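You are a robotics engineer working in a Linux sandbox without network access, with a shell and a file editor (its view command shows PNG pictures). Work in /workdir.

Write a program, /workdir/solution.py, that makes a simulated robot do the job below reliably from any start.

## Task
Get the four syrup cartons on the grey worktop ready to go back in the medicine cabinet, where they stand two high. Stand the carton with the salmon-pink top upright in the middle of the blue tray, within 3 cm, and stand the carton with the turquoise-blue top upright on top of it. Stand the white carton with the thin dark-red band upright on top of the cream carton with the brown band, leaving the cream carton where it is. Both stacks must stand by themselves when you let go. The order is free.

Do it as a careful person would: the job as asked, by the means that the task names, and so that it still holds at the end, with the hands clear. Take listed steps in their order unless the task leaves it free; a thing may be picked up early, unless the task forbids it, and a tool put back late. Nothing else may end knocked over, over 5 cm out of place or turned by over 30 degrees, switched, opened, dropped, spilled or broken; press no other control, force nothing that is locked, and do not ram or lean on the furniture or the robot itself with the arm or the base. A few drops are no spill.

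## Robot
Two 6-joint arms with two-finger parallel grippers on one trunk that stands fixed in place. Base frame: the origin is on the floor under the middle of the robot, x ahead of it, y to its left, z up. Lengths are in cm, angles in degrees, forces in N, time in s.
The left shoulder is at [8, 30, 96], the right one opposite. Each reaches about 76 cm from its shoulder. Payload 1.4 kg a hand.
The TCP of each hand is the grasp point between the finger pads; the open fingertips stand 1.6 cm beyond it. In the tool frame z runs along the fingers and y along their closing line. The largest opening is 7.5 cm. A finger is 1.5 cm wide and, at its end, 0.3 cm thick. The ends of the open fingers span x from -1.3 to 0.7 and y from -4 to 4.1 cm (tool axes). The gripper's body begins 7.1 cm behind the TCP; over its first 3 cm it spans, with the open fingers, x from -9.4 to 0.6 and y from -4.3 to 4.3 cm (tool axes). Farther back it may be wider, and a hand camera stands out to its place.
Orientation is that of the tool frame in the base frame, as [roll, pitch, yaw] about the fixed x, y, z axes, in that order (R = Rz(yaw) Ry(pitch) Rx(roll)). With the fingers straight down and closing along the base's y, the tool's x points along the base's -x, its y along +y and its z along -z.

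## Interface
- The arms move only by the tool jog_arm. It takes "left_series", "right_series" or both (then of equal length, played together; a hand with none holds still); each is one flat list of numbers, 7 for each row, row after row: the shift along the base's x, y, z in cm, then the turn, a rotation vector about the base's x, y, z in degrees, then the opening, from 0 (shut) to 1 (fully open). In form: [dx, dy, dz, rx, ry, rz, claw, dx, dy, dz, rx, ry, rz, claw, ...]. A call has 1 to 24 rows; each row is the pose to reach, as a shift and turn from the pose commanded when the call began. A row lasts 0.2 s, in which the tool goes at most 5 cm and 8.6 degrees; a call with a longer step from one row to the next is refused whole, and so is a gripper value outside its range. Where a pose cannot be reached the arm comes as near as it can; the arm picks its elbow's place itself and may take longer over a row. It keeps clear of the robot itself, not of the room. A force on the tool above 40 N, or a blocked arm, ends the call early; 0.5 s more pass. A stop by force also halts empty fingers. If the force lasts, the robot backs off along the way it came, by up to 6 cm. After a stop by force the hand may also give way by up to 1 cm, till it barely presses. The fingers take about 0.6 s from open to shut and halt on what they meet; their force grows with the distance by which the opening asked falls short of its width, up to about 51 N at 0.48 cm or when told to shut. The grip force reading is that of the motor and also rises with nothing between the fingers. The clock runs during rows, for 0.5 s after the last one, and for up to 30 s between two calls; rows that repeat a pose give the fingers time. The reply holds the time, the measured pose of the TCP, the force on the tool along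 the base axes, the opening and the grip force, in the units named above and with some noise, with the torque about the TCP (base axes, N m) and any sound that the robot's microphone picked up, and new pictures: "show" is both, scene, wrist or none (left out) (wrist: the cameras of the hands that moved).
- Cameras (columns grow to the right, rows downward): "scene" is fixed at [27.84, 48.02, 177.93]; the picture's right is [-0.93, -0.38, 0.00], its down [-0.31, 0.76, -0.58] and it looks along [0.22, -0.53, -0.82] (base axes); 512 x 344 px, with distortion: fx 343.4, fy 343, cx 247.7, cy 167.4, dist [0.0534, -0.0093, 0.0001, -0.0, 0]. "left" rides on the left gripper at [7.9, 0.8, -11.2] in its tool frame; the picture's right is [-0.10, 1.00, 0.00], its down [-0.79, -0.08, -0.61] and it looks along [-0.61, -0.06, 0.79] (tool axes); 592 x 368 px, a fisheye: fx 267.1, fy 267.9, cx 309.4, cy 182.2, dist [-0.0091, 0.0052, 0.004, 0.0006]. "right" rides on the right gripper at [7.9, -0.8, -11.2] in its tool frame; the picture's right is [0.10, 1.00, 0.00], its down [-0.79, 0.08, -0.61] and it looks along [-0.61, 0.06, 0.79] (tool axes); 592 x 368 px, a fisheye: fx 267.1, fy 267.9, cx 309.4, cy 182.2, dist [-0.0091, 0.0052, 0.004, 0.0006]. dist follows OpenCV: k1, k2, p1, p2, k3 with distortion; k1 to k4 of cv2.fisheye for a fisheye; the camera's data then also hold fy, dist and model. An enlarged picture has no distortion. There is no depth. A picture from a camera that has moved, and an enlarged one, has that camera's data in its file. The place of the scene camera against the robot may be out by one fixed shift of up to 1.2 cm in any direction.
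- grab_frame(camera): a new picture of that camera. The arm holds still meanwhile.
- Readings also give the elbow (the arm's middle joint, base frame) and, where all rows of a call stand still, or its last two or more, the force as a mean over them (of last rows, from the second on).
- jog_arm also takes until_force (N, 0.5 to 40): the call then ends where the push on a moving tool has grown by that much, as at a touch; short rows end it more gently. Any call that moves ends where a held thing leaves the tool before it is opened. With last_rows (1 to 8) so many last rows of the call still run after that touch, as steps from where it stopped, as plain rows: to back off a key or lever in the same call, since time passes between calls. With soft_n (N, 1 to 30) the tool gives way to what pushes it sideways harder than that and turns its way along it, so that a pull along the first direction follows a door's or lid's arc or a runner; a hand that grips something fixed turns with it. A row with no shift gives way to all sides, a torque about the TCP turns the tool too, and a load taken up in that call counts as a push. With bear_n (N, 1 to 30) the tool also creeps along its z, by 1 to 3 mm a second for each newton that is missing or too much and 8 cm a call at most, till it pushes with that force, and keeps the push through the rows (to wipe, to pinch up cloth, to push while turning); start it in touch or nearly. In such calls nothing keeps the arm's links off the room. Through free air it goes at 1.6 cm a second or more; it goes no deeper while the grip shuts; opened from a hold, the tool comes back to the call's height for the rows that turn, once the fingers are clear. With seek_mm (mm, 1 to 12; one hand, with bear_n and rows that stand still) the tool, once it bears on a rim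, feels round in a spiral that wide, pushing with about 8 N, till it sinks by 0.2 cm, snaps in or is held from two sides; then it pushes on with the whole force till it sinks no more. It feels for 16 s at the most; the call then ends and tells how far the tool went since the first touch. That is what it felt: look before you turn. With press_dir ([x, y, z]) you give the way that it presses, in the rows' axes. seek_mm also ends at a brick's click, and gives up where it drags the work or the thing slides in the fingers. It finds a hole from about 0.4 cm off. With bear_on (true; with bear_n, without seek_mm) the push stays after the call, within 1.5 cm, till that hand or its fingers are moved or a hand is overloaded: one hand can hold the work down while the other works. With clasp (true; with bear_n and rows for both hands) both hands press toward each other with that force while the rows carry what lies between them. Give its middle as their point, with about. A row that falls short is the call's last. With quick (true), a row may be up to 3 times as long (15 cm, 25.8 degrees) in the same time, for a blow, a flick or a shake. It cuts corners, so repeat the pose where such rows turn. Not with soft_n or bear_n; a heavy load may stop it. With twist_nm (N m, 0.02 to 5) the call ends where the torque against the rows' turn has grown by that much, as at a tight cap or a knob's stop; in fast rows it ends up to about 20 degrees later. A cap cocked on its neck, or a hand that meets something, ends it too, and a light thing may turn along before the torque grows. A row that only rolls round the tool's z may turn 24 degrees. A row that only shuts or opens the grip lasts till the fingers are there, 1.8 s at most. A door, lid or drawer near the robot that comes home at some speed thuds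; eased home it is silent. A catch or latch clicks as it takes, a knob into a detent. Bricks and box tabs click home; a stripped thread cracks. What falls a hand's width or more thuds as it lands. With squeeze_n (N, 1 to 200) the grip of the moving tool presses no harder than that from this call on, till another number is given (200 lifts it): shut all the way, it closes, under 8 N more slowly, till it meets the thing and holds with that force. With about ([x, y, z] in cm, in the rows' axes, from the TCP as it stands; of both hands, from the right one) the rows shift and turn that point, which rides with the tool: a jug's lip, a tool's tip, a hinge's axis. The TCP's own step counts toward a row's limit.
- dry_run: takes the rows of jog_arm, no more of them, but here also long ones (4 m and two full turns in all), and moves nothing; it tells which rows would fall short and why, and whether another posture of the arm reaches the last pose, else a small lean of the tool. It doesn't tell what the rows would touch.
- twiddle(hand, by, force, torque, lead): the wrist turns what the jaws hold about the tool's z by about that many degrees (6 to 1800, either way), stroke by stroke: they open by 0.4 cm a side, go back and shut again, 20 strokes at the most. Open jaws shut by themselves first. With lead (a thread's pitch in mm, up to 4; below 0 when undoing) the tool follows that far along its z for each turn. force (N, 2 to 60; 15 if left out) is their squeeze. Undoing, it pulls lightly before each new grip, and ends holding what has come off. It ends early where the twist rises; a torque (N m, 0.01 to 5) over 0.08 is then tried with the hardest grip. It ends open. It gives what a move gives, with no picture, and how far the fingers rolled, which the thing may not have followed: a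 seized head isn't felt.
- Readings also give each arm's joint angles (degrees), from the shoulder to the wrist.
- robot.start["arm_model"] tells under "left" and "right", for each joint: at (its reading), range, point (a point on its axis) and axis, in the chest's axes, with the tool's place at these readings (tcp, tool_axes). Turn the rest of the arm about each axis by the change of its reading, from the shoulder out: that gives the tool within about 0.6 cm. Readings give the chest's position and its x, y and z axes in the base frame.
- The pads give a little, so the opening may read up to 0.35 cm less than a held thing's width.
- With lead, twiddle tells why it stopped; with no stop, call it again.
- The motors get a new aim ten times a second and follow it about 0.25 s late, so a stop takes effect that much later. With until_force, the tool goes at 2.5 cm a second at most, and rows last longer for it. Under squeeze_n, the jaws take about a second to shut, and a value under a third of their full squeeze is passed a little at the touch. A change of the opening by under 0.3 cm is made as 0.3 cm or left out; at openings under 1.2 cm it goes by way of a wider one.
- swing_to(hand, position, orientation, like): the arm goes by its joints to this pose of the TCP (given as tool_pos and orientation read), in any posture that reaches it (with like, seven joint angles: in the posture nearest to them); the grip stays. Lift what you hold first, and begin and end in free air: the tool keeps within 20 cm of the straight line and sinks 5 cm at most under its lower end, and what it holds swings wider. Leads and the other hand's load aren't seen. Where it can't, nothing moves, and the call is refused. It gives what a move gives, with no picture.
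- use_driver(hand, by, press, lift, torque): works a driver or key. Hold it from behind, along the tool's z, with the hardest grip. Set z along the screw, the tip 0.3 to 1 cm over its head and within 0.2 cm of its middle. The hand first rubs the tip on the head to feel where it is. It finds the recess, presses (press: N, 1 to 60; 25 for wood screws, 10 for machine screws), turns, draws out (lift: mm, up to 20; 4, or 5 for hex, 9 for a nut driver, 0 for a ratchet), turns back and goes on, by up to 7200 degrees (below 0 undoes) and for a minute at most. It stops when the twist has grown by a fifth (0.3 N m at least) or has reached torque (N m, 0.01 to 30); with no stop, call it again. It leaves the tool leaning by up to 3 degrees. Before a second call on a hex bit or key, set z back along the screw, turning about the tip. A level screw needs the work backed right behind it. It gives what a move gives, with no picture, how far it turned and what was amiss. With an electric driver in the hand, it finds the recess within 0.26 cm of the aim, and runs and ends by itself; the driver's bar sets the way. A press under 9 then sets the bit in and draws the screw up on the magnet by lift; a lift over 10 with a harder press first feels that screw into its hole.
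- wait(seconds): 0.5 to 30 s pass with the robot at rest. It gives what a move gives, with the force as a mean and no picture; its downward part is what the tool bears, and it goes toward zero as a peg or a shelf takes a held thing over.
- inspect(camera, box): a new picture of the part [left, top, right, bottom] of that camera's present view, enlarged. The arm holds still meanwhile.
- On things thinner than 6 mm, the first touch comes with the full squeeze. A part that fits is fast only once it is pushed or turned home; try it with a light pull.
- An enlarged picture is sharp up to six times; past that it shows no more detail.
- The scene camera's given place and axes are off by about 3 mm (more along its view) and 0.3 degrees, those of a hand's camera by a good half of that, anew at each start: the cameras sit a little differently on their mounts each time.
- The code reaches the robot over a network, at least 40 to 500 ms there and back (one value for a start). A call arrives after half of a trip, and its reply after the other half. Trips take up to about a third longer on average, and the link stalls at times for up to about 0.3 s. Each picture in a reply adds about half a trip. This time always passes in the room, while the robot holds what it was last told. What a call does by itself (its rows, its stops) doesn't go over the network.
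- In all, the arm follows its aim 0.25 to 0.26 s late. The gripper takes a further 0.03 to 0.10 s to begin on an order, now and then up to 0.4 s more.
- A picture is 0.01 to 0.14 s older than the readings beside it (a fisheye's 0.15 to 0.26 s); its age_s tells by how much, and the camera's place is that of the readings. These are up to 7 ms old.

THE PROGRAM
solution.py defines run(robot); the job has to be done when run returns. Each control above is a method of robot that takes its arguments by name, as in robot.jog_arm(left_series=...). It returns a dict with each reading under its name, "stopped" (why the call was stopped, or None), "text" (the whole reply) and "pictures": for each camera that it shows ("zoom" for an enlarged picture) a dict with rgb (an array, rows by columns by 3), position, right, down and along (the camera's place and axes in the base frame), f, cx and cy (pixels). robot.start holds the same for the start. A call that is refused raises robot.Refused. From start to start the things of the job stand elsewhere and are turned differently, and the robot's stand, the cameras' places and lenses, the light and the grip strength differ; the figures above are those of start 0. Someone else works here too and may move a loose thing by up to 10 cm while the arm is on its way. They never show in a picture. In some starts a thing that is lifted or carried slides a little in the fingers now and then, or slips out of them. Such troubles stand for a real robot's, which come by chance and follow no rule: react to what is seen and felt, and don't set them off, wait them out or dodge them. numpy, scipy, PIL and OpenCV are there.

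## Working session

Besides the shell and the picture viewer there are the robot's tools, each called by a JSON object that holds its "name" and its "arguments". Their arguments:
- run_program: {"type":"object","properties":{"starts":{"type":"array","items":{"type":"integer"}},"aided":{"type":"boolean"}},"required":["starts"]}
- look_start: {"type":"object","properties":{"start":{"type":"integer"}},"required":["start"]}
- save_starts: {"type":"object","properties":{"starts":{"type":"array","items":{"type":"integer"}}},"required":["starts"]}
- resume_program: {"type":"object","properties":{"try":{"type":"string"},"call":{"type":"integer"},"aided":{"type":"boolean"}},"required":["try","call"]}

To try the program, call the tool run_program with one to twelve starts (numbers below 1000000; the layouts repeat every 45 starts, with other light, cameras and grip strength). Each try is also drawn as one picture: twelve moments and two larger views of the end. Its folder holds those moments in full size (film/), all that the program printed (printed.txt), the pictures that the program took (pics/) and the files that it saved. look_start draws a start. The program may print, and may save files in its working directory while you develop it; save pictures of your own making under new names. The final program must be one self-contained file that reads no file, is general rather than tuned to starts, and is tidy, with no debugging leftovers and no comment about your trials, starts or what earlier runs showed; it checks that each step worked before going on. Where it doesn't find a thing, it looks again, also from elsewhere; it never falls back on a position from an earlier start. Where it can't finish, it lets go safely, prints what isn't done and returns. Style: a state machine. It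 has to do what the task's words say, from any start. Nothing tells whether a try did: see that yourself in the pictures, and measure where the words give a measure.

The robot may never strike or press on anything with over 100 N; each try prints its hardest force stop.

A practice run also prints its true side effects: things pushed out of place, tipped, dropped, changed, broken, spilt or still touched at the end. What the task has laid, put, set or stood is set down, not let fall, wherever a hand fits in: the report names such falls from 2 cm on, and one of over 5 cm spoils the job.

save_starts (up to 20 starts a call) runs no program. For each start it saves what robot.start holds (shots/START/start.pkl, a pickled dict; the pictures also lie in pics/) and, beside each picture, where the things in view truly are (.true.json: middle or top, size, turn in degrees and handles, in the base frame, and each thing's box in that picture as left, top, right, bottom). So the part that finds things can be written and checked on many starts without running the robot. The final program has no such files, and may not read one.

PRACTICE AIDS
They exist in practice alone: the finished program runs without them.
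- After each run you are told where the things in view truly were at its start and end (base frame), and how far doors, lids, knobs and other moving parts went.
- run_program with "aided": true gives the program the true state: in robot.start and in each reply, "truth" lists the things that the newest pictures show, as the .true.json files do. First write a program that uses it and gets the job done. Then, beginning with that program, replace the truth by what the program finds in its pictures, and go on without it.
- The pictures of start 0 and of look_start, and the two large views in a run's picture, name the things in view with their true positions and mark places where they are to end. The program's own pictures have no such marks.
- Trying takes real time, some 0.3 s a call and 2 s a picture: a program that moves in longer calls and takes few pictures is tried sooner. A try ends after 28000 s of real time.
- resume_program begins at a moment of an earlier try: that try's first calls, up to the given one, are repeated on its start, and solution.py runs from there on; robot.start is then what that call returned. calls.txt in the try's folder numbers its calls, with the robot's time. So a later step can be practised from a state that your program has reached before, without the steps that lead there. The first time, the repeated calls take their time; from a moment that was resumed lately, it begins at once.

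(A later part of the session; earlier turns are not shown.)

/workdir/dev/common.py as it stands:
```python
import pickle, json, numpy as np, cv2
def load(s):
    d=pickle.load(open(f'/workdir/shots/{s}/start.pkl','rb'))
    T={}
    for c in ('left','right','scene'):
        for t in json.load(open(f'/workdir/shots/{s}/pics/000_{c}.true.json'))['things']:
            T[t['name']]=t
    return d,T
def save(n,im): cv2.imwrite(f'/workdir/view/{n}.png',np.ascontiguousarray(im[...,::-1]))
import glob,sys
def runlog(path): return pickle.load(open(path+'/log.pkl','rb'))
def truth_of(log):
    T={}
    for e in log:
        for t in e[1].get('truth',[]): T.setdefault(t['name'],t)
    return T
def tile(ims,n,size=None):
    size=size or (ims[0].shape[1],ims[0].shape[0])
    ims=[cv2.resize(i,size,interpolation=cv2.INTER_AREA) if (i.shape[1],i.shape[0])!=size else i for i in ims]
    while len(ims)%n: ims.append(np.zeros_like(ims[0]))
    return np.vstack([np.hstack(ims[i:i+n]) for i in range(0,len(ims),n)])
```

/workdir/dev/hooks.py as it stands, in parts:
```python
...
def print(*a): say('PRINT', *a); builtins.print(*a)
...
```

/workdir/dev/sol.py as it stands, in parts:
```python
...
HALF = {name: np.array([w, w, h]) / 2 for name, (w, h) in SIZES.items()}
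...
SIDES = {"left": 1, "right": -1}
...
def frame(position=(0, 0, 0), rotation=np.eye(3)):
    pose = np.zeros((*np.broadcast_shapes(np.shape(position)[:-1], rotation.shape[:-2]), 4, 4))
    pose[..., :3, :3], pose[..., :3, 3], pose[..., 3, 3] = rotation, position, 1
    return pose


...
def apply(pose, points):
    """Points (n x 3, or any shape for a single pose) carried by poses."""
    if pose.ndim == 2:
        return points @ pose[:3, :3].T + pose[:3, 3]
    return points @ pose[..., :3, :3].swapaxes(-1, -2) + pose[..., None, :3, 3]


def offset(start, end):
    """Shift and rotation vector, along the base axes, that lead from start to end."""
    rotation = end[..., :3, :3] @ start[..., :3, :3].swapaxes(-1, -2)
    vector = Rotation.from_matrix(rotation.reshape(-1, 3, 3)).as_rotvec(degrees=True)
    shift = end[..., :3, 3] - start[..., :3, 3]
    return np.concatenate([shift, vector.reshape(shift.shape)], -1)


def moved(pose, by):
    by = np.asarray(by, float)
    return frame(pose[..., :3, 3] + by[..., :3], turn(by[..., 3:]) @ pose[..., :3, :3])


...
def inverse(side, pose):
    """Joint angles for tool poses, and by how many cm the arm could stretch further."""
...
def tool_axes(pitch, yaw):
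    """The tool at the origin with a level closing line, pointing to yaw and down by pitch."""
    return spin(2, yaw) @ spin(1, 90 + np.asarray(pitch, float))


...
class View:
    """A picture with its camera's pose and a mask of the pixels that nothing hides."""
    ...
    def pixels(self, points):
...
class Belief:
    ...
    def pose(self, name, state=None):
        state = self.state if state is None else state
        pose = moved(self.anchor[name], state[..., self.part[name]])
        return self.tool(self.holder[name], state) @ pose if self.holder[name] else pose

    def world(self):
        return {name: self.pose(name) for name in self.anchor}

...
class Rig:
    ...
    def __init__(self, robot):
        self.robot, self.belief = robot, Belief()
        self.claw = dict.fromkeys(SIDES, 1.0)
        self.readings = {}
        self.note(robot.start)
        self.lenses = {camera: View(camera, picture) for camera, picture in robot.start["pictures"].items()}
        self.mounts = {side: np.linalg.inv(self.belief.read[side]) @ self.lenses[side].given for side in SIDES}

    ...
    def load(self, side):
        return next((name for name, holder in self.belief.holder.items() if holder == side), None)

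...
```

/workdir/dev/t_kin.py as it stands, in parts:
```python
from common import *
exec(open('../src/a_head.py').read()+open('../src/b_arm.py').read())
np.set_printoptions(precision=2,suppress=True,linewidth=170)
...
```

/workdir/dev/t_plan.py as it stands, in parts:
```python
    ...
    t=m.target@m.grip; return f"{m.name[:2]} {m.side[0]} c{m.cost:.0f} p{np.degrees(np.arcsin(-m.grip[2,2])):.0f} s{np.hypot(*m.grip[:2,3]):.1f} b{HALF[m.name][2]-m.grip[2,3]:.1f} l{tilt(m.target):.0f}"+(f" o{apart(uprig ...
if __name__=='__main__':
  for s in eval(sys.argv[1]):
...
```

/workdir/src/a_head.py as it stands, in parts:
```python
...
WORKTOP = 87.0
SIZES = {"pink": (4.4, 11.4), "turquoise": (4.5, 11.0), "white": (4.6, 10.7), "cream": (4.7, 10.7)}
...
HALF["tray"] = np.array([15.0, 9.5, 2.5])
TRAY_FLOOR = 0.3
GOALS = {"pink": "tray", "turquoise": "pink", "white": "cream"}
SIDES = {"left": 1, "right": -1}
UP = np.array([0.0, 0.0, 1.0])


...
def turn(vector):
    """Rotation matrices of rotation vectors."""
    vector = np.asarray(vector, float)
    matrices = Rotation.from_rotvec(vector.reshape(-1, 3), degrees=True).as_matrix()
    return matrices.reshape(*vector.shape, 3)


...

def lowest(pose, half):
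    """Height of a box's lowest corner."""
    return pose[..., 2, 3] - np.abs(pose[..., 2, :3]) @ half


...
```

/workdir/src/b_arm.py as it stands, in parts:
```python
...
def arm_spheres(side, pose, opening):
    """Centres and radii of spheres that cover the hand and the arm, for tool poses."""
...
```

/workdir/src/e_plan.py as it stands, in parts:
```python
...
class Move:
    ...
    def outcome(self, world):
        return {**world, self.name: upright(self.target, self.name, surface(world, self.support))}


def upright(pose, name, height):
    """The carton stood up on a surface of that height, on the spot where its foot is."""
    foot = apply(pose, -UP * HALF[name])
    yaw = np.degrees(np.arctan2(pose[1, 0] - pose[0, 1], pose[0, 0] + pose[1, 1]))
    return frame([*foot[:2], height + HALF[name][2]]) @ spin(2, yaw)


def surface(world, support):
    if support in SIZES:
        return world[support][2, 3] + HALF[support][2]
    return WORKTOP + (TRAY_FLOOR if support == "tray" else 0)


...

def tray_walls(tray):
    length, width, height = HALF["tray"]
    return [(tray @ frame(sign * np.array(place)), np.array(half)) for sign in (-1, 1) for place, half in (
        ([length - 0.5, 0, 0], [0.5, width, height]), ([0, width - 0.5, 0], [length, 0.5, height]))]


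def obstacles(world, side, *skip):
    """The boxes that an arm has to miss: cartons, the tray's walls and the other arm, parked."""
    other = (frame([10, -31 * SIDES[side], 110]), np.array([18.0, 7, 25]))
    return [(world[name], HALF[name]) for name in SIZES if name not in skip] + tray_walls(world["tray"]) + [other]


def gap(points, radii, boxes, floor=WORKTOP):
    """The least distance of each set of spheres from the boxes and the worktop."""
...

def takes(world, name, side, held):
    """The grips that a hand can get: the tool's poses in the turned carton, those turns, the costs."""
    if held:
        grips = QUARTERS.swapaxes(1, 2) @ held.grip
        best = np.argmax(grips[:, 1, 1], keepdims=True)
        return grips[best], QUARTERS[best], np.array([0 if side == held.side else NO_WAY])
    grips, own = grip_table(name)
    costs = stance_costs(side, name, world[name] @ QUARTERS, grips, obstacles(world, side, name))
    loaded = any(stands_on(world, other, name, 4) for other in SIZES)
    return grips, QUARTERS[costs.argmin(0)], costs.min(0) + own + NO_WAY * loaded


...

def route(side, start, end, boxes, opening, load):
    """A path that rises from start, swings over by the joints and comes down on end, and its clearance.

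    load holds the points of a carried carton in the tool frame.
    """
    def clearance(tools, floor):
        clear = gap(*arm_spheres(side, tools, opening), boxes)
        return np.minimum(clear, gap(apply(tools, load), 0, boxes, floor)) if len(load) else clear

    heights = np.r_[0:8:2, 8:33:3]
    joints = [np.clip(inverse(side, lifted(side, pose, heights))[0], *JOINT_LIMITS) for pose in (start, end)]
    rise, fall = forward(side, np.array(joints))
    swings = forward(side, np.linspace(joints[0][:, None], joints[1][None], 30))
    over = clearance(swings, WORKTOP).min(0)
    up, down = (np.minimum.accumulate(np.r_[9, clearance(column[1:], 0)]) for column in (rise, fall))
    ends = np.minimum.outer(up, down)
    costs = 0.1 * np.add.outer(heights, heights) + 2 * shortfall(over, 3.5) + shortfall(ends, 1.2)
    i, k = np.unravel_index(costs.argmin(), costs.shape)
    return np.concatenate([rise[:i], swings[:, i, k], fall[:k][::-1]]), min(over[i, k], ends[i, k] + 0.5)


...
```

View /workdir/view/a.png

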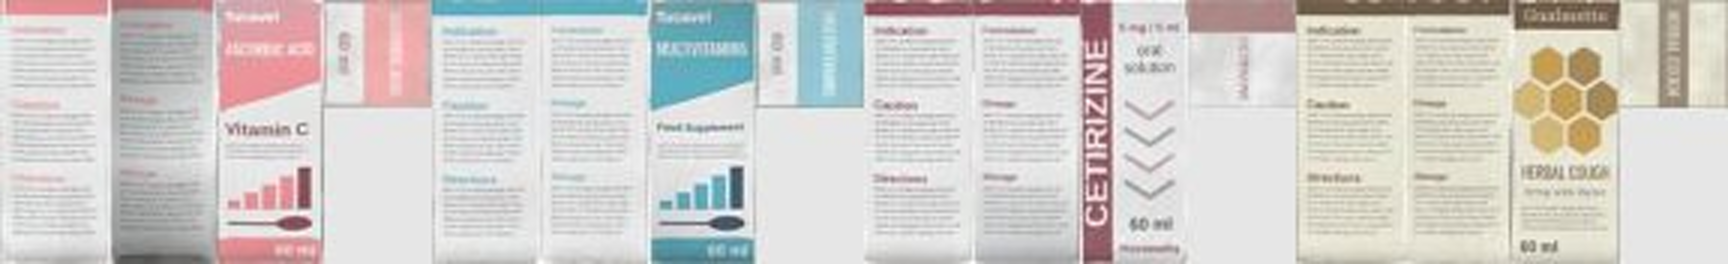

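```bash
cd /workdir/dev; cat > replay.py <<'E'
import pickle,sys,cv2,numpy as np
from common import save,tile
import sol
from sol import *
def loadrun(path):
    LOG,FITS=pickle.load(open(f'/workdir/runs/{path}/log.pkl','rb'))[:2]
    for e in LOG:
        for p in e[2].get('pictures',{}).values(): p['rgb']=cv2.imdecode(p['jpg'],1)
    return LOG,FITS
def picture_of(LOG,i,cam):
    P=LOG[i][2]['pictures']; return P['zoom'] if 'zoom' in P else P[cam]
def draw(im,view,pose,half,col=(0,255,0)):
    C=np.array(list(product((-1,1),repeat=3)))
    for i in range(8):
        for j in range(i):
            if (C[i]!=C[j]).sum()==1:
                pts=view.pixels(apply(pose,np.linspace(C[i],C[j],8)*half)); cv2.polylines(im,[np.int32(pts*16)],False,col,1,cv2.LINE_AA,4)
if __name__=='__main__':
    LOG,FITS=loadrun(sys.argv[1]); want=eval(sys.argv[2]); ims=[]
    for i in want:
        F=[f for f in FITS if f[0]==i]
        p=picture_of(LOG,i,F[0][1]); v=View(F[0][1],p); im=p['rgb'].copy()
        for f in F:
            v.pose=f[3]; draw(im,v,f[4],HALF[f[2]],(0,255,0) if f[5]>.5 else (255,0,0))
        cv2.putText(im,str(i),(5,20),0,.6,(255,255,0),2); ims.append(im)
    save('a',tile(ims,3,(592,384)))
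E
python - <<'E'
import pickle
L,F=pickle.load(open('/workdir/runs/008_start29/log.pkl','rb'))
print([(f[0],f[1][0],f[2][:2],round(f[5],2)) for f in F if f[5]<.5 and f[0]>10])
E
python replay.py 008_start29 "(19,23,25,26,40,60,61,92,103)"
```

```text
[(11, 'r', 'wh', np.float64(0.12)), (12, 's', 'tu', np.float64(0.42)), (12, 's', 'tu', np.float64(0.42)), (17, 'r', 'pi', np.float64(0.44)), (17, 'r', 'pi', np.float64(0.44)), (21, 'r', 'pi', np.float64(0.39)), (21, 'r', 'pi', np.float64(0.39)), (23, 'r', 'pi', np.float64(0.34)), (23, 'r', 'pi', np.float64(0.34)), (24, 's', 'pi', np.float64(0.34)), (24, 's', 'pi', np.float64(0.34)), (38, 'r', 'pi', np.float64(0.02)), (38, 'r', 'pi', np.float64(0.02)), (39, 's', 'pi', np.float64(0.4)), (39, 's', 'pi', np.float64(0.4)), (41, 'r', 'pi', np.float64(0.3)), (41, 'r', 'pi', np.float64(0.29)), (59, 's', 'wh', np.float64(0.27)), (59, 's', 'wh', np.float64(0.27)), (59, 's', 'pi', np.float64(0.34)), (59, 's', 'pi', np.float64(0.33)), (72, 's', 'wh', np.float64(0.34)), (72, 's', 'wh', np.float64(0.34)), (83, 'r', 'wh', np.float64(0.49)), (83, 'r', 'wh', np.float64(0.49)), (90, 's', 'tu', np.float64(0.33)), (90, 's', 'tu', np.float64(0.33)), (101, 'r', 'tu', np.float64(0.49)), (101, 'r', 'tu', np.float64(0.49)), (102, 's', 'tu', np.float64(0.32)), (102, 's', 'tu', np.float64(0.29))]Traceback (most recent call last):
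  File "/workdir/dev/replay.py", line 22, in <module>
    p=picture_of(LOG,i,F[0][1]); v=View(F[0][1],p); im=p['rgb'].copy()
                       ~^^^
IndexError: list index out of range
```

View /workdir/view/a.png

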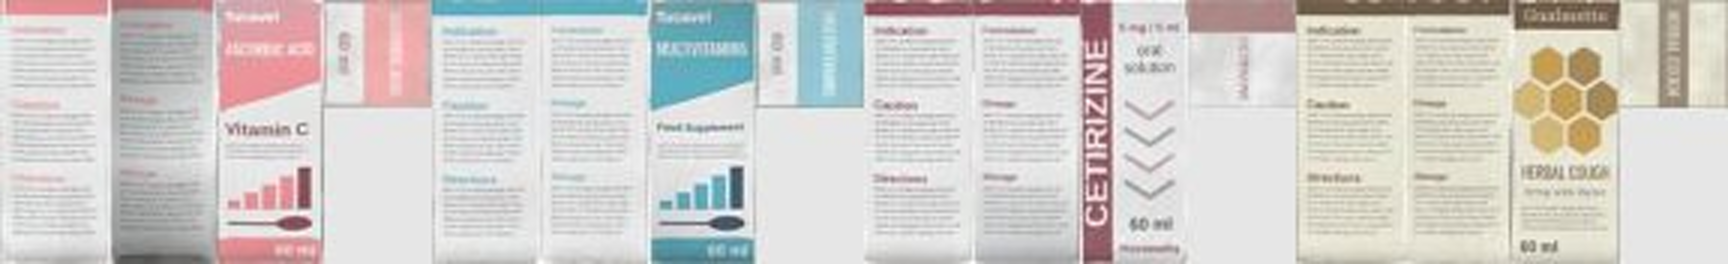

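```bash
cd /workdir/dev; python replay.py 008_start29 "(17,23,24,38,39,59,72,90,101)"
```

```text
(no output)
```

View /workdir/view/a.png

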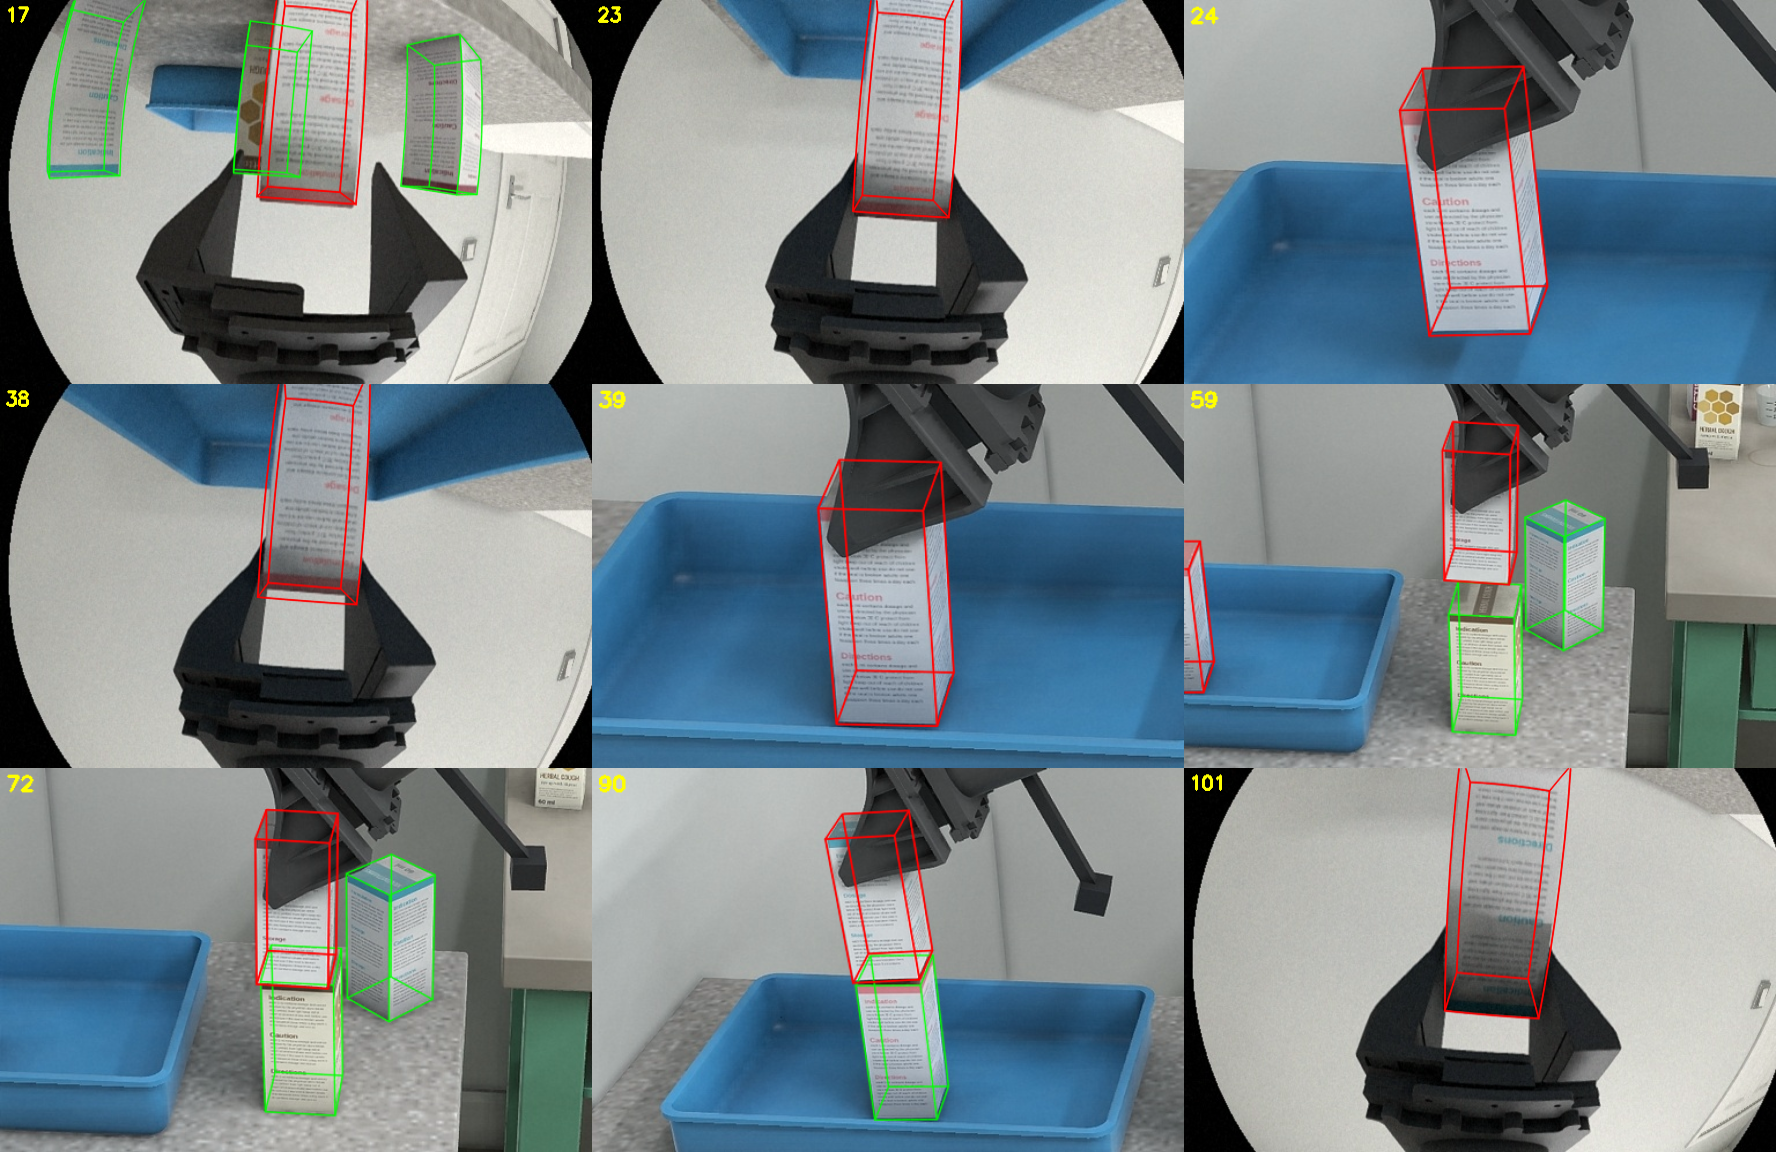

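```bash
cd /workdir/dev; cat > lag.py <<'E'
import pickle,sys,numpy as np
from sol import *
np.set_printoptions(precision=2,suppress=True,linewidth=220,floatmode='fixed')
def R(r,h): return frame(r[h+'_tool_pos'],Rotation.from_euler('xyz',r[h+'_orientation'],degrees=True).as_matrix())
def series(path,h):
    L=pickle.load(open(f'/workdir/runs/{path}/log.pkl','rb'))[0]
    cmd=frame([40,30*SIDES[h],89.0])@tool_axes(90,0); out=[]
    cmd[:3,3]=R(L[0][2],h)[:3,3]+[.2,0,.4]
    for i,(n,k,r) in enumerate(L):
        if n=='jog_arm' and h+'_series' in k:
            rows=np.reshape(k[h+'_series'],(-1,7)); path_=moved(cmd,rows[:,:6]); c0=inverse(h,cmd)[0]; cmd=path_[-1]
            c,sl=inverse(h,cmd); q=inverse(h,R(r,h))[0]
            out.append((i,c0,inverse(h,path_)[0],q,sl,r[h+'_opening'],cmd,R(r,h),r))
    return out
if __name__=='__main__':
    prev=None
    for i,c0,cs,q,sl,o,cmd,rd,r in series(sys.argv[1],'right'):
        print(f'{i:3d} dc',cs[-1]-c0,'lag',cs[-1]-q,f'sl{sl:.1f} o{o:.1f}',offset(rd,cmd)[:3])
E
python lag.py 008_start29; python - <<'E'
import pickle
L=pickle.load(open('/workdir/runs/008_start29/log.pkl','rb'))[0]
print(L[30][2]['text'][:1500]); print(list(L[30][2]))
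E
```

```text
  2 dc [  3.79 -37.89  -9.44  22.65  17.06 -16.82] lag [ 0.37  0.72 -1.04  0.41  0.14  0.46] sl16.6 o7.5 [0.18 0.15 0.29]
 10 dc [ 33.02  11.53  16.14 -60.54 -24.10  37.78] lag [-0.10  0.74 -0.94  0.68 -0.01  0.79] sl22.3 o7.5 [0.18 0.06 0.05]
 13 dc [0.00 0.00 0.00 0.00 0.00 0.00] lag [-0.11  0.75 -1.02  0.75 -0.01  0.79] sl22.3 o7.5 [0.19 0.06 0.08]
 14 dc [ 1.10 -1.00  5.79 -5.32 -1.27  1.91] lag [-0.05 -0.08 -0.71  0.37 -0.17  0.88] sl24.4 o7.5 [0.13 0.04 0.47]
 15 dc [ 0.08 -0.77  0.26 -0.37 -0.19  0.09] lag [ 0.04  0.04 -1.10  0.89 -0.25  0.77] sl24.5 o7.5 [0.11 0.06 0.53]
 16 dc [ 0.08  2.17  7.54 -9.47 -0.08 -0.11] lag [-0.03  0.51 -0.83  0.68 -0.24  0.69] sl27.5 o7.5 [0.16 0.03 0.10]
 18 dc [ 0.06  0.47  0.26 -0.20 -0.11 -0.06] lag [-0.09  0.60 -1.32  1.19 -0.15  0.64] sl27.6 o7.5 [0.23 0.04 0.25]
 19 dc [0.00 0.00 0.00 0.00 0.00 0.00] lag [-0.09  0.44 -1.45  1.46  0.03  0.59] sl27.6 o4.3 [0.19 0.08 0.35]
 20 dc [-0.00 -1.78 -5.82  7.61  0.00 -0.00] lag [-0.13 -0.45 -2.52  0.64  0.09  0.58] sl25.3 o4.3 [0.68 0.27 1.94]
 22 dc [-15.75  73.74 -98.49  21.62   7.69  -4.35] lag [-0.32  1.89 -5.12  1.38  0.22  0.24] sl0.8 o4.3 [ 0.72 -0.20  1.29]
 25 dc [-0.41 -1.55  8.26 -6.20  0.17 -0.76] lag [-0.40  0.09 -3.45  1.28  0.29 -0.00] sl1.6 o4.3 [ 0.46 -0.33  2.11]
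 26 dc [-0.09 -0.92 -0.02  0.72  0.06 -0.24] lag [-0.28 -0.05 -4.56  2.10  0.11  0.37] sl1.6 o4.3 [ 0.44 -0.21  2.85]
 27 dc [ 0.13 -0.04 -1.31  0.91 -0.21  0.37] lag [-0.06  0.04 -4.63  1.65 -0.21  0.63] sl1.4 o4.3 [ 0.52 -0.03  2.94]
 28 dc [ 0.22 -0.13  0.35 -0.65 -0.33  0.25] lag [-0.10 -0.07 -4.27  0.94  0.00  0.85] sl1.5 o4.3 [0.62 0.03 3.01]
 29 dc [ 0.00 -0.25  1.16 -0.90  0.00  0.00] lag [-0.13 -0.38 -3.00 -0.01  0.03  0.83] sl1.6 o4.3 [0.61 0.00 2.71]
 30 dc [ 0.00 -0.23  1.10 -0.88  0.00  0.00] lag [-0.02 -0.29 -3.89  0.69 -0.10  0.78] sl1.7 o4.3 [0.64 0.09 3.06]
 31 dc [ 0.00 -0.20  1.05 -0.85  0.00  0.00] lag [-0.07 -0.56 -2.97  0.24  0.04  0.71] sl1.9 o4.3 [0.56 0.05 2.81]
 32 dc [ 0.00 -0.17  1.01 -0.83  0.00  0.00] lag [-0.02 -0.32 -2.98  0.41 -0.08  0.76] sl2.0 o4.3 [0.54 0.07 2.50]
 33 dc [ 0.00 -0.15  0.96 -0.81  0.00  0.00] lag [-0.07  0.05 -3.27  0.74  0.05  0.71] sl2.1 o4.3 [0.56 0.06 2.21]
 34 dc [ 0.00 -0.13  0.93 -0.79  0.00  0.00] lag [-0.03  0.20 -3.28  1.20 -0.06  0.76] sl2.2 o4.3 [0.46 0.06 1.90]
 35 dc [ 0.00 -0.11  0.89 -0.78  0.00  0.00] lag [-0.06 -0.00 -2.38  0.70 -0.04  0.71] sl2.3 o4.3 [0.38 0.02 1.60]
 36 dc [ 0.00 -0.10  0.86 -0.76  0.00  0.00] lag [-0.04  0.24 -2.49  1.06 -0.04  0.75] sl2.5 o4.3 [0.33 0.04 1.29]
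 37 dc [ 0.00 -0.08  0.83 -0.75  0.00  0.00] lag [-0.00  0.44 -2.48  1.26 -0.07  0.75] sl2.6 o4.3 [0.29 0.07 1.00]
 40 dc [0.00 0.00 0.00 0.00 0.00 0.00] lag [-0.05  0.38 -2.38  1.21 -0.02  0.77] sl2.6 o7.5 [0.28 0.03 1.00]
 42 dc [  0.01   9.12 -36.30  27.19  -0.01   0.00] lag [ -0.04   6.47 -13.06   7.41  -0.10   0.79] sl-0.2 o7.5 [ 0.26  0.02 -0.09]
 44 dc [  8.71 -27.28  43.61  -4.07  16.31 -17.80] lag [ 0.18  0.48 -3.13  2.29  0.27  0.07] sl3.7 o7.5 [-0.05  0.25  1.13]
 45 dc [  8.66 -24.24  34.65   0.47  16.94 -17.55] lag [ 0.13  0.01 -1.73  1.56  0.10 -0.10] sl11.6 o7.5 [-0.05  0.11  0.80]
 48 dc [0.00 0.00 0.00 0.00 0.00 0.00] lag [ 0.10  0.04 -1.77  1.58  0.11 -0.13] sl11.6 o7.5 [-0.03  0.10  0.80]
 49 dc [ 0.04 -0.13  5.65 -5.60 -0.05 -0.05] lag [ 0.09 -0.01 -1.44  1.25  0.10 -0.24] sl13.2 o7.5 [0.04 0.10 0.69]
 50 dc [ -0.02   2.12  11.61 -13.77  -0.01  -0.12] lag [ 0.04  0.64 -0.75  0.66  0.04  0.27] sl16.9 o7.5 [ 0.06  0.08 -0.11]
 52 dc [-0.09  0.77  0.95 -1.25  0.27  0.48] lag [-0.08  0.70 -1.03  0.90  0.28  0.57] sl17.2 o7.5 [ 0.09  0.09 -0.00]
 53 dc [0.00 0.00 0.00 0.00 0.00 0.00] lag [-0.06  0.69 -1.37  1.59  0.17  0.33] sl17.2 o4.6 [0.05 0.04 0.07]
 54 dc [-0.00 -1.56 -5.16  6.73  0.00 -0.00] lag [-0.12 -0.57 -2.87  1.65  0.22  0.26] sl15.5 o4.6 [0.62 0.26 1.88]
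 56 dc [ -1.96  -0.95 -28.11  23.38 -21.09  19.76] lag [-0.40 -0.02 -3.18  0.40 -0.07  0.75] sl7.6 o4.6 [ 0.63 -0.03  1.98]
 57 dc [ -2.86  -6.07  11.89 -14.21 -27.55  26.30] lag [-0.45 -0.42 -1.97 -0.10 -0.21  0.77] sl10.7 o4.6 [ 0.45 -0.20  1.72]
 60 dc [-1.02 -1.53  6.26 -5.08  1.84  0.78] lag [-0.47 -0.21 -2.14  0.13  0.51  1.04] sl12.5 o4.6 [0.51 0.03 1.63]
 61 dc [-0.03  0.37 -0.37  0.23  0.74  0.20] lag [-0.35  0.18 -2.53  0.12  0.12  0.89] sl12.4 o4.6 [0.69 0.06 1.64]
 62 dc [ 0.00 -0.09  0.78 -0.69  0.00  0.00] lag [-0.32  0.06 -1.72 -0.46  0.10  0.88] sl12.6 o4.6 [0.64 0.06 1.31]
 63 dc [ 0.00 -0.08  0.77 -0.69  0.00  0.00] lag [-0.31 -0.05 -1.59 -0.48  0.10  0.89] sl12.8 o4.6 [0.60 0.05 1.30]
 64 dc [ 0.00 -0.08  0.76 -0.69  0.00  0.00] lag [-0.33 -0.13 -1.38 -0.62  0.19  0.81] sl13.0 o4.6 [0.58 0.05 1.25]
 65 dc [ 0.00 -0.07  0.75 -0.69  0.00  0.00] lag [-0.32 -0.18 -1.44 -0.60  0.16  0.79] sl13.3 o4.6 [0.59 0.05 1.33]
 66 dc [ 0.00 -0.06  0.75 -0.68  0.00  0.00] lag [-0.27 -0.27 -1.25 -0.68  0.02  0.83] sl13.5 o4.6 [0.55 0.04 1.28]
 67 dc [ 0.00 -0.05  0.74 -0.68  0.00  0.00] lag [-0.32  0.01 -1.11 -0.69  0.12  0.79] sl13.7 o4.6 [0.57 0.03 0.98]
 68 dc [ 0.00 -0.05  0.73 -0.68  0.00  0.00] lag [-0.32  0.21 -0.92 -0.66  0.17  0.80] sl13.9 o4.6 [0.54 0.04 0.69]
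 69 dc [ 0.00 -0.04  0.72 -0.68  0.00  0.00] lag [-0.31  0.40 -0.86 -0.39  0.23  0.79] sl14.2 o4.6 [0.47 0.04 0.43]
 70 dc [ 0.00 -0.03  0.71 -0.68  0.00  0.00] lag [-0.31  0.36 -0.55 -0.24  0.31  0.85] sl14.4 o4.6 [0.33 0.02 0.20]
 73 dc [0.00 0.00 0.00 0.00 0.00 0.00] lag [-0.32  0.40 -1.03  0.32  0.24  0.89] sl14.4 o7.5 [ 0.31 -0.01  0.36]
 75 dc [ -0.00   3.47 -22.23  18.76   0.00  -0.00] lag [-0.29  1.45 -2.87  1.88  0.20  0.86] sl8.2 o7.5 [0.34 0.01 0.42]
 77 dc [ -3.11 -15.93  47.04 -34.61 -38.08  16.10] lag [-0.34  0.74 -1.09  1.01 -0.19  0.90] sl22.9 o7.5 [ 0.21 -0.16  0.09]
 80 dc [0.00 0.00 0.00 0.00 0.00 0.00] lag [-0.35  0.67 -1.06  0.96 -0.09  0.82] sl22.9 o7.5 [ 0.21 -0.15  0.11]
 81 dc [-0.20  1.01  4.64 -5.56 -0.84 -0.51] lag [-0.38  0.53 -1.03  1.12 -0.10  0.30] sl24.7 o7.5 [ 0.13 -0.21  0.12]
 82 dc [ -0.01   4.83   8.28 -13.07  -0.03  -0.53] lag [-0.40  0.26 -1.07  1.68 -0.11  0.81] sl27.9 o7.5 [ 0.09 -0.22  0.13]
 84 dc [0.00 0.00 0.00 0.00 0.00 0.00] lag [-0.31 -0.06 -1.11  1.66  0.27  0.77] sl27.9 o4.5 [ 0.16 -0.06  0.30]
 85 dc [-0.00 -3.29 -4.75  8.04  0.00 -0.00] lag [-0.31 -0.71 -2.48  1.42  0.03  0.87] sl26.1 o4.5 [0.66 0.03 1.66]
 87 dc [ -3.56  23.13 -65.57  35.19  22.12 -11.27] lag [-0.40  1.10 -3.54  0.89  0.02  0.54] sl5.9 o4.5 [ 0.53 -0.20  1.38]
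 88 dc [ -4.73  38.07 -42.06  -5.96  28.70 -15.77] lag [-0.41  1.42 -7.67  2.10  0.61  0.34] sl0.3 o4.5 [ 0.26 -0.25  3.58]
 91 dc [  0.07  -6.57  13.92 -10.28  -0.02  -0.64] lag [-0.24  0.18 -4.97  0.91  0.15  0.24] sl1.4 o4.5 [ 0.24 -0.19  3.45]
 92 dc [ 0.00 -0.43  1.47 -1.04  0.00  0.00] lag [-0.22 -0.15 -4.20  0.67  0.13  0.24] sl1.6 o4.5 [ 0.17 -0.18  3.30]
 93 dc [ 0.00 -0.38  1.39 -1.00  0.00  0.00] lag [-0.24 -0.18 -4.17  0.57  0.24  0.22] sl1.7 o4.5 [ 0.21 -0.16  3.36]
 94 dc [ 0.00 -0.35  1.32 -0.97  0.00  0.00] lag [-0.19 -0.17 -4.20  0.49  0.10  0.26] sl1.9 o4.5 [ 0.26 -0.14  3.41]
 95 dc [ 0.00 -0.32  1.26 -0.94  0.00  0.00] lag [-0.23 -0.17 -4.12  0.72  0.14  0.25] sl2.0 o4.5 [ 0.24 -0.18  3.27]
 96 dc [ 0.00 -0.29  1.20 -0.91  0.00  0.00] lag [-0.23 -0.08 -3.77  0.48  0.14  0.24] sl2.2 o4.5 [ 0.29 -0.17  2.98]
 97 dc [ 0.00 -0.26  1.15 -0.89  0.00  0.00] lag [-0.26 -0.18 -3.21  0.41  0.18  0.24] sl2.4 o4.5 [ 0.24 -0.20  2.66]
 98 dc [ 0.00 -0.24  1.10 -0.87  0.00  0.00] lag [-0.23  0.06 -3.29  0.66  0.16  0.24] sl2.5 o4.5 [ 0.27 -0.17  2.37]
 99 dc [ 0.00 -0.21  1.06 -0.85  0.00  0.00] lag [-0.22  0.23 -3.30  1.00  0.16  0.24] sl2.7 o4.5 [ 0.26 -0.16  2.06]
100 dc [ 0.00 -0.19  1.02 -0.83  0.00  0.00] lag [-0.23  0.08 -2.76  1.11  0.18  0.24] sl2.8 o4.5 [ 0.16 -0.18  1.74]
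103 dc [0.00 0.00 0.00 0.00 0.00 0.00] lag [-0.18  0.06 -2.77  1.46  0.03  0.27] sl2.8 o7.5 [ 0.09 -0.17  1.65]
105 dc [  0.03  10.04 -37.93  27.89  -0.03   0.01] lag [-0.18  3.54 -7.02  4.64  0.16  0.25] sl-0.4 o7.5 [ 0.30 -0.10 -0.20]
107 dc [ -9.30 -44.52  51.64  20.05   9.36 -17.43] lag [-0.26  1.08 -3.28  2.44  0.17  0.01] sl5.2 o7.5 [-0.07 -0.14  0.72]
108 dc [ -8.99 -39.13  41.86  20.95   9.44 -15.94] lag [-0.35  0.55 -0.91  0.87  0.18  0.21] sl16.2 o7.5 [-0.07 -0.03  0.22]
t: 57.6
left_tool_pos: [24.22, 31.18, 106.07]
left_orientation: [179.6, 29.9, 155.3]
left_ft_force: [0.4, -0.1, 1.2]
left_mean force: [1.01, -0.4, 0.43]
left_torque: [0.02, -0.04, 0.05]
left_opening: 7.5
left_gripper_force: 0.0
left_joint angles: [-11.8, -30.9, 0.0, 109.5, 76.3, 73.0, -32.6]
left_elbow: [-5.29, 27.6, 118.58]
right_tool_pos: [71.41, -22.23, 98.45]
right_orientation: [178.0, 58.4, -176.8]
right_ft_force: [9.4, 1.1, -0.8]
right_mean force: [12.25, 1.74, 0.29]
right_torque: [-0.05, 0.02, 0.03]
right_opening: 4.35
right_gripper_force: 18.7
right_joint angles: [7.0, 51.3, 0.0, 47.4, 23.0, 91.2, 2.0]
right_elbow: [28.39, -27.3, 112.51]
right joints allow a turn about the tool's z of: [110.0, -120.0]
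chest position: [-0.01, 0.0, 96.0]
chest axes: [[1.0, 0.0, 0.0], [0.0, 1.0, 0.0], [0.0, 0.0, 1.0]]
['stopped', 'text', 't', 'left_tool_pos', 'left_orientation', 'left_ft_force', 'left_mean force', 'left_torque', 'left_opening', 'left_gripper_force', 'left_joint angles', 'left_elbow', 'right_tool_pos', 'right_orientation', 'right_ft_force', 'right_mean force', 'right_torque', 'right_opening', 'right_gripper_force', 'right_joint angles', 'right_elbow', "right joints allow a turn about the tool's z of", 'chest position', 'chest axes', 'truth', 'pictures']
```

```bash
cd /workdir; cp -r src dev/src_v1; python - <<'E'
import re
def sub(path,old,new,n=1):
    s=open(path).read(); assert s.count(old)>=1,(path,old); open(path,'w').write(s.replace(old,new) if n==0 else s.replace(old,new,n))
sub('src/a_head.py','TRAY_FLOOR = 0.3','TRAY_FLOOR = 0.4')
sub('src/a_head.py','''def lowest(pose, half):''','''def differ(a, b):
    """How far two poses are apart, counting a degree as 0.15 cm."""
    return np.linalg.norm(offset(a, b) * [1, 1, 1, 0.15, 0.15, 0.15], axis=-1)


def lowest(pose, half):''')
sub('src/a_head.py','''UP = np.array([0.0, 0.0, 1.0])
''','''UP = np.array([0.0, 0.0, 1.0])
''')
# plan
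s=open('src/e_plan.py').read()
a=s.index('def upright('); b=s.index('def surface(')
s=s[:a]+'''def rested(pose, name, height):
    """The carton come to rest with its lowest face on a surface of that height."""
    axis = np.abs(pose[2, :3]).argmax()
    up = pose[:3, axis] * np.sign(pose[2, axis])
    foot = pose[:3, 3] - up * HALF[name][axis]
    return frame([*foot[:2], height + HALF[name][axis]], turn(np.degrees(np.cross(up, UP))) @ pose[:3, :3])


'''+s[b:]
s=s.replace('upright(self.target','rested(self.target')
s=s.replace('''    return [(world[name], HALF[name]) for name in SIZES if name not in skip] + tray_walls(world["tray"]) + [other]
''','''    return solids(world, *skip) + [other]
''')
s=s.replace('''def tray_walls(tray):
    length, width, height = HALF["tray"]
    return [(tray @ frame(sign * np.array(place)), np.array(half)) for sign in (-1, 1) for place, half in (
        ([length - 0.5, 0, 0], [0.5, width, height]), ([0, width - 0.5, 0], [length, 0.5, height]))]
''','''def solids(world, *skip):
    """The cartons and the tray's walls as boxes."""
    length, width, height = HALF["tray"]
    walls = (([length - 0.5, 0, 0], [0.5, width, height]), ([0, width - 0.5, 0], [length, 0.5, height]))
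    boxes = [(pose, HALF[name]) for name, pose in world.items() if name in SIZES and name not in skip]
    if "tray" in world:
        boxes += [(world["tray"] @ frame(sign * np.array(place)), np.array(half))
                  for sign in (-1, 1) for place, half in walls]
    return boxes
''')
s=s.replace('"""The boxes that an arm has to miss: cartons, the tray\'s walls and the other arm, parked."""','"""The boxes that an arm has to miss: the things and the other arm, parked."""')
s=s.replace('def route(side, start, end, boxes, opening, load):','def route(side, start, end, boxes, opening, load, floor=WORKTOP):')
s=s.replace('over = clearance(swings, WORKTOP).min(0)','over = clearance(swings, floor).min(0)')
s=s.replace('''        clear = gap(*arm_spheres(side, tools, opening), boxes)
        return np.minimum(clear, gap(apply(tools, load), 0, boxes, floor)) if len(load) else clear''','''        clear = gap(*arm_spheres(side, tools, opening), boxes, max(level, WORKTOP))
        return np.minimum(clear, gap(apply(tools, load), 0, boxes, level)) if len(load) else clear''').replace('def clearance(tools, floor):','def clearance(tools, level):')
s=s.replace('''def takes(world, name, side, held):''','''def takes(world, name, side, held):''')
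open('src/e_plan.py','w').write(s)
E
sed -n 1,40p src/e_plan.py >/dev/null; cat dev/t_tray2.py | head -40
```

```text
from t_rank import *
errs=pickle.load(open('scene_err.pkl','rb')); D=[]
ang=np.radians(np.arange(0,360,5)); ways=np.array([np.cos(ang),np.sin(ang)])
for th in (.4,.5):
  D=[]
  for path in sorted(glob.glob('../runs/006_*')):
    L=runlog(path); W=truth_world(truth_of(L))
    for tag,r,_ in L[1:]:
        for cam,pic in r.get('pictures',{}).items():
            if cam=='scene' or tag=='tray':
                v=View('scene',pic); v.pose=moved(v.given,-errs[path][:6]); v.cover([],[(W[m],HALF[m]+.3) for m in SIZES])
                m=np.zeros_like(v.free); cv2.fillConvexPoly(m,cv2.convexHull(v.pixels(apply(W['tray'],lattice(HALF['tray']+2))).astype(np.int32)),1)
                blue=cv2.morphologyEx(np.uint8((v.image[...,2]>th/4)&(v.image[...,2]-v.image[...,1]>th))*m*v.free,cv2.MORPH_OPEN,np.ones((3,3)))
                if cam=='scene': D.append((v,W['tray'],(np.argwhere(blue)[:,::-1]@ways).max(0),cam))
                elif th==.4 and path.endswith('start1'): print(pic['f'])
  a=np.radians(np.arange(7.5,360,15)); way=np.stack([np.cos(a),np.sin(a),0*a],1)
  def outline(x): return np.concatenate([np.sign(way)*(HALF['tray']-r-i)+r*way+UP*h for i,r,h in ((0,x[0],2.5),(0,x[0],2.5-x[4]),(x[1],x[2],-2.5))])
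  def res(x): return np.concatenate([((v.pixels(apply(moved(T,[x[5],0,0,0,0,0]),outline(x)))@ways).max(0)-w-x[3])*v.distance(T[:3,3])/v.picture['f'] for v,T,w,c in D])
  o=least_squares(res,[1.2,.5,1.2,.1,.3,.1],loss='cauchy',f_scale=.2,diff_step=1e-2); print(th,len(D),o.x,np.median(np.abs(o.fun)))
```

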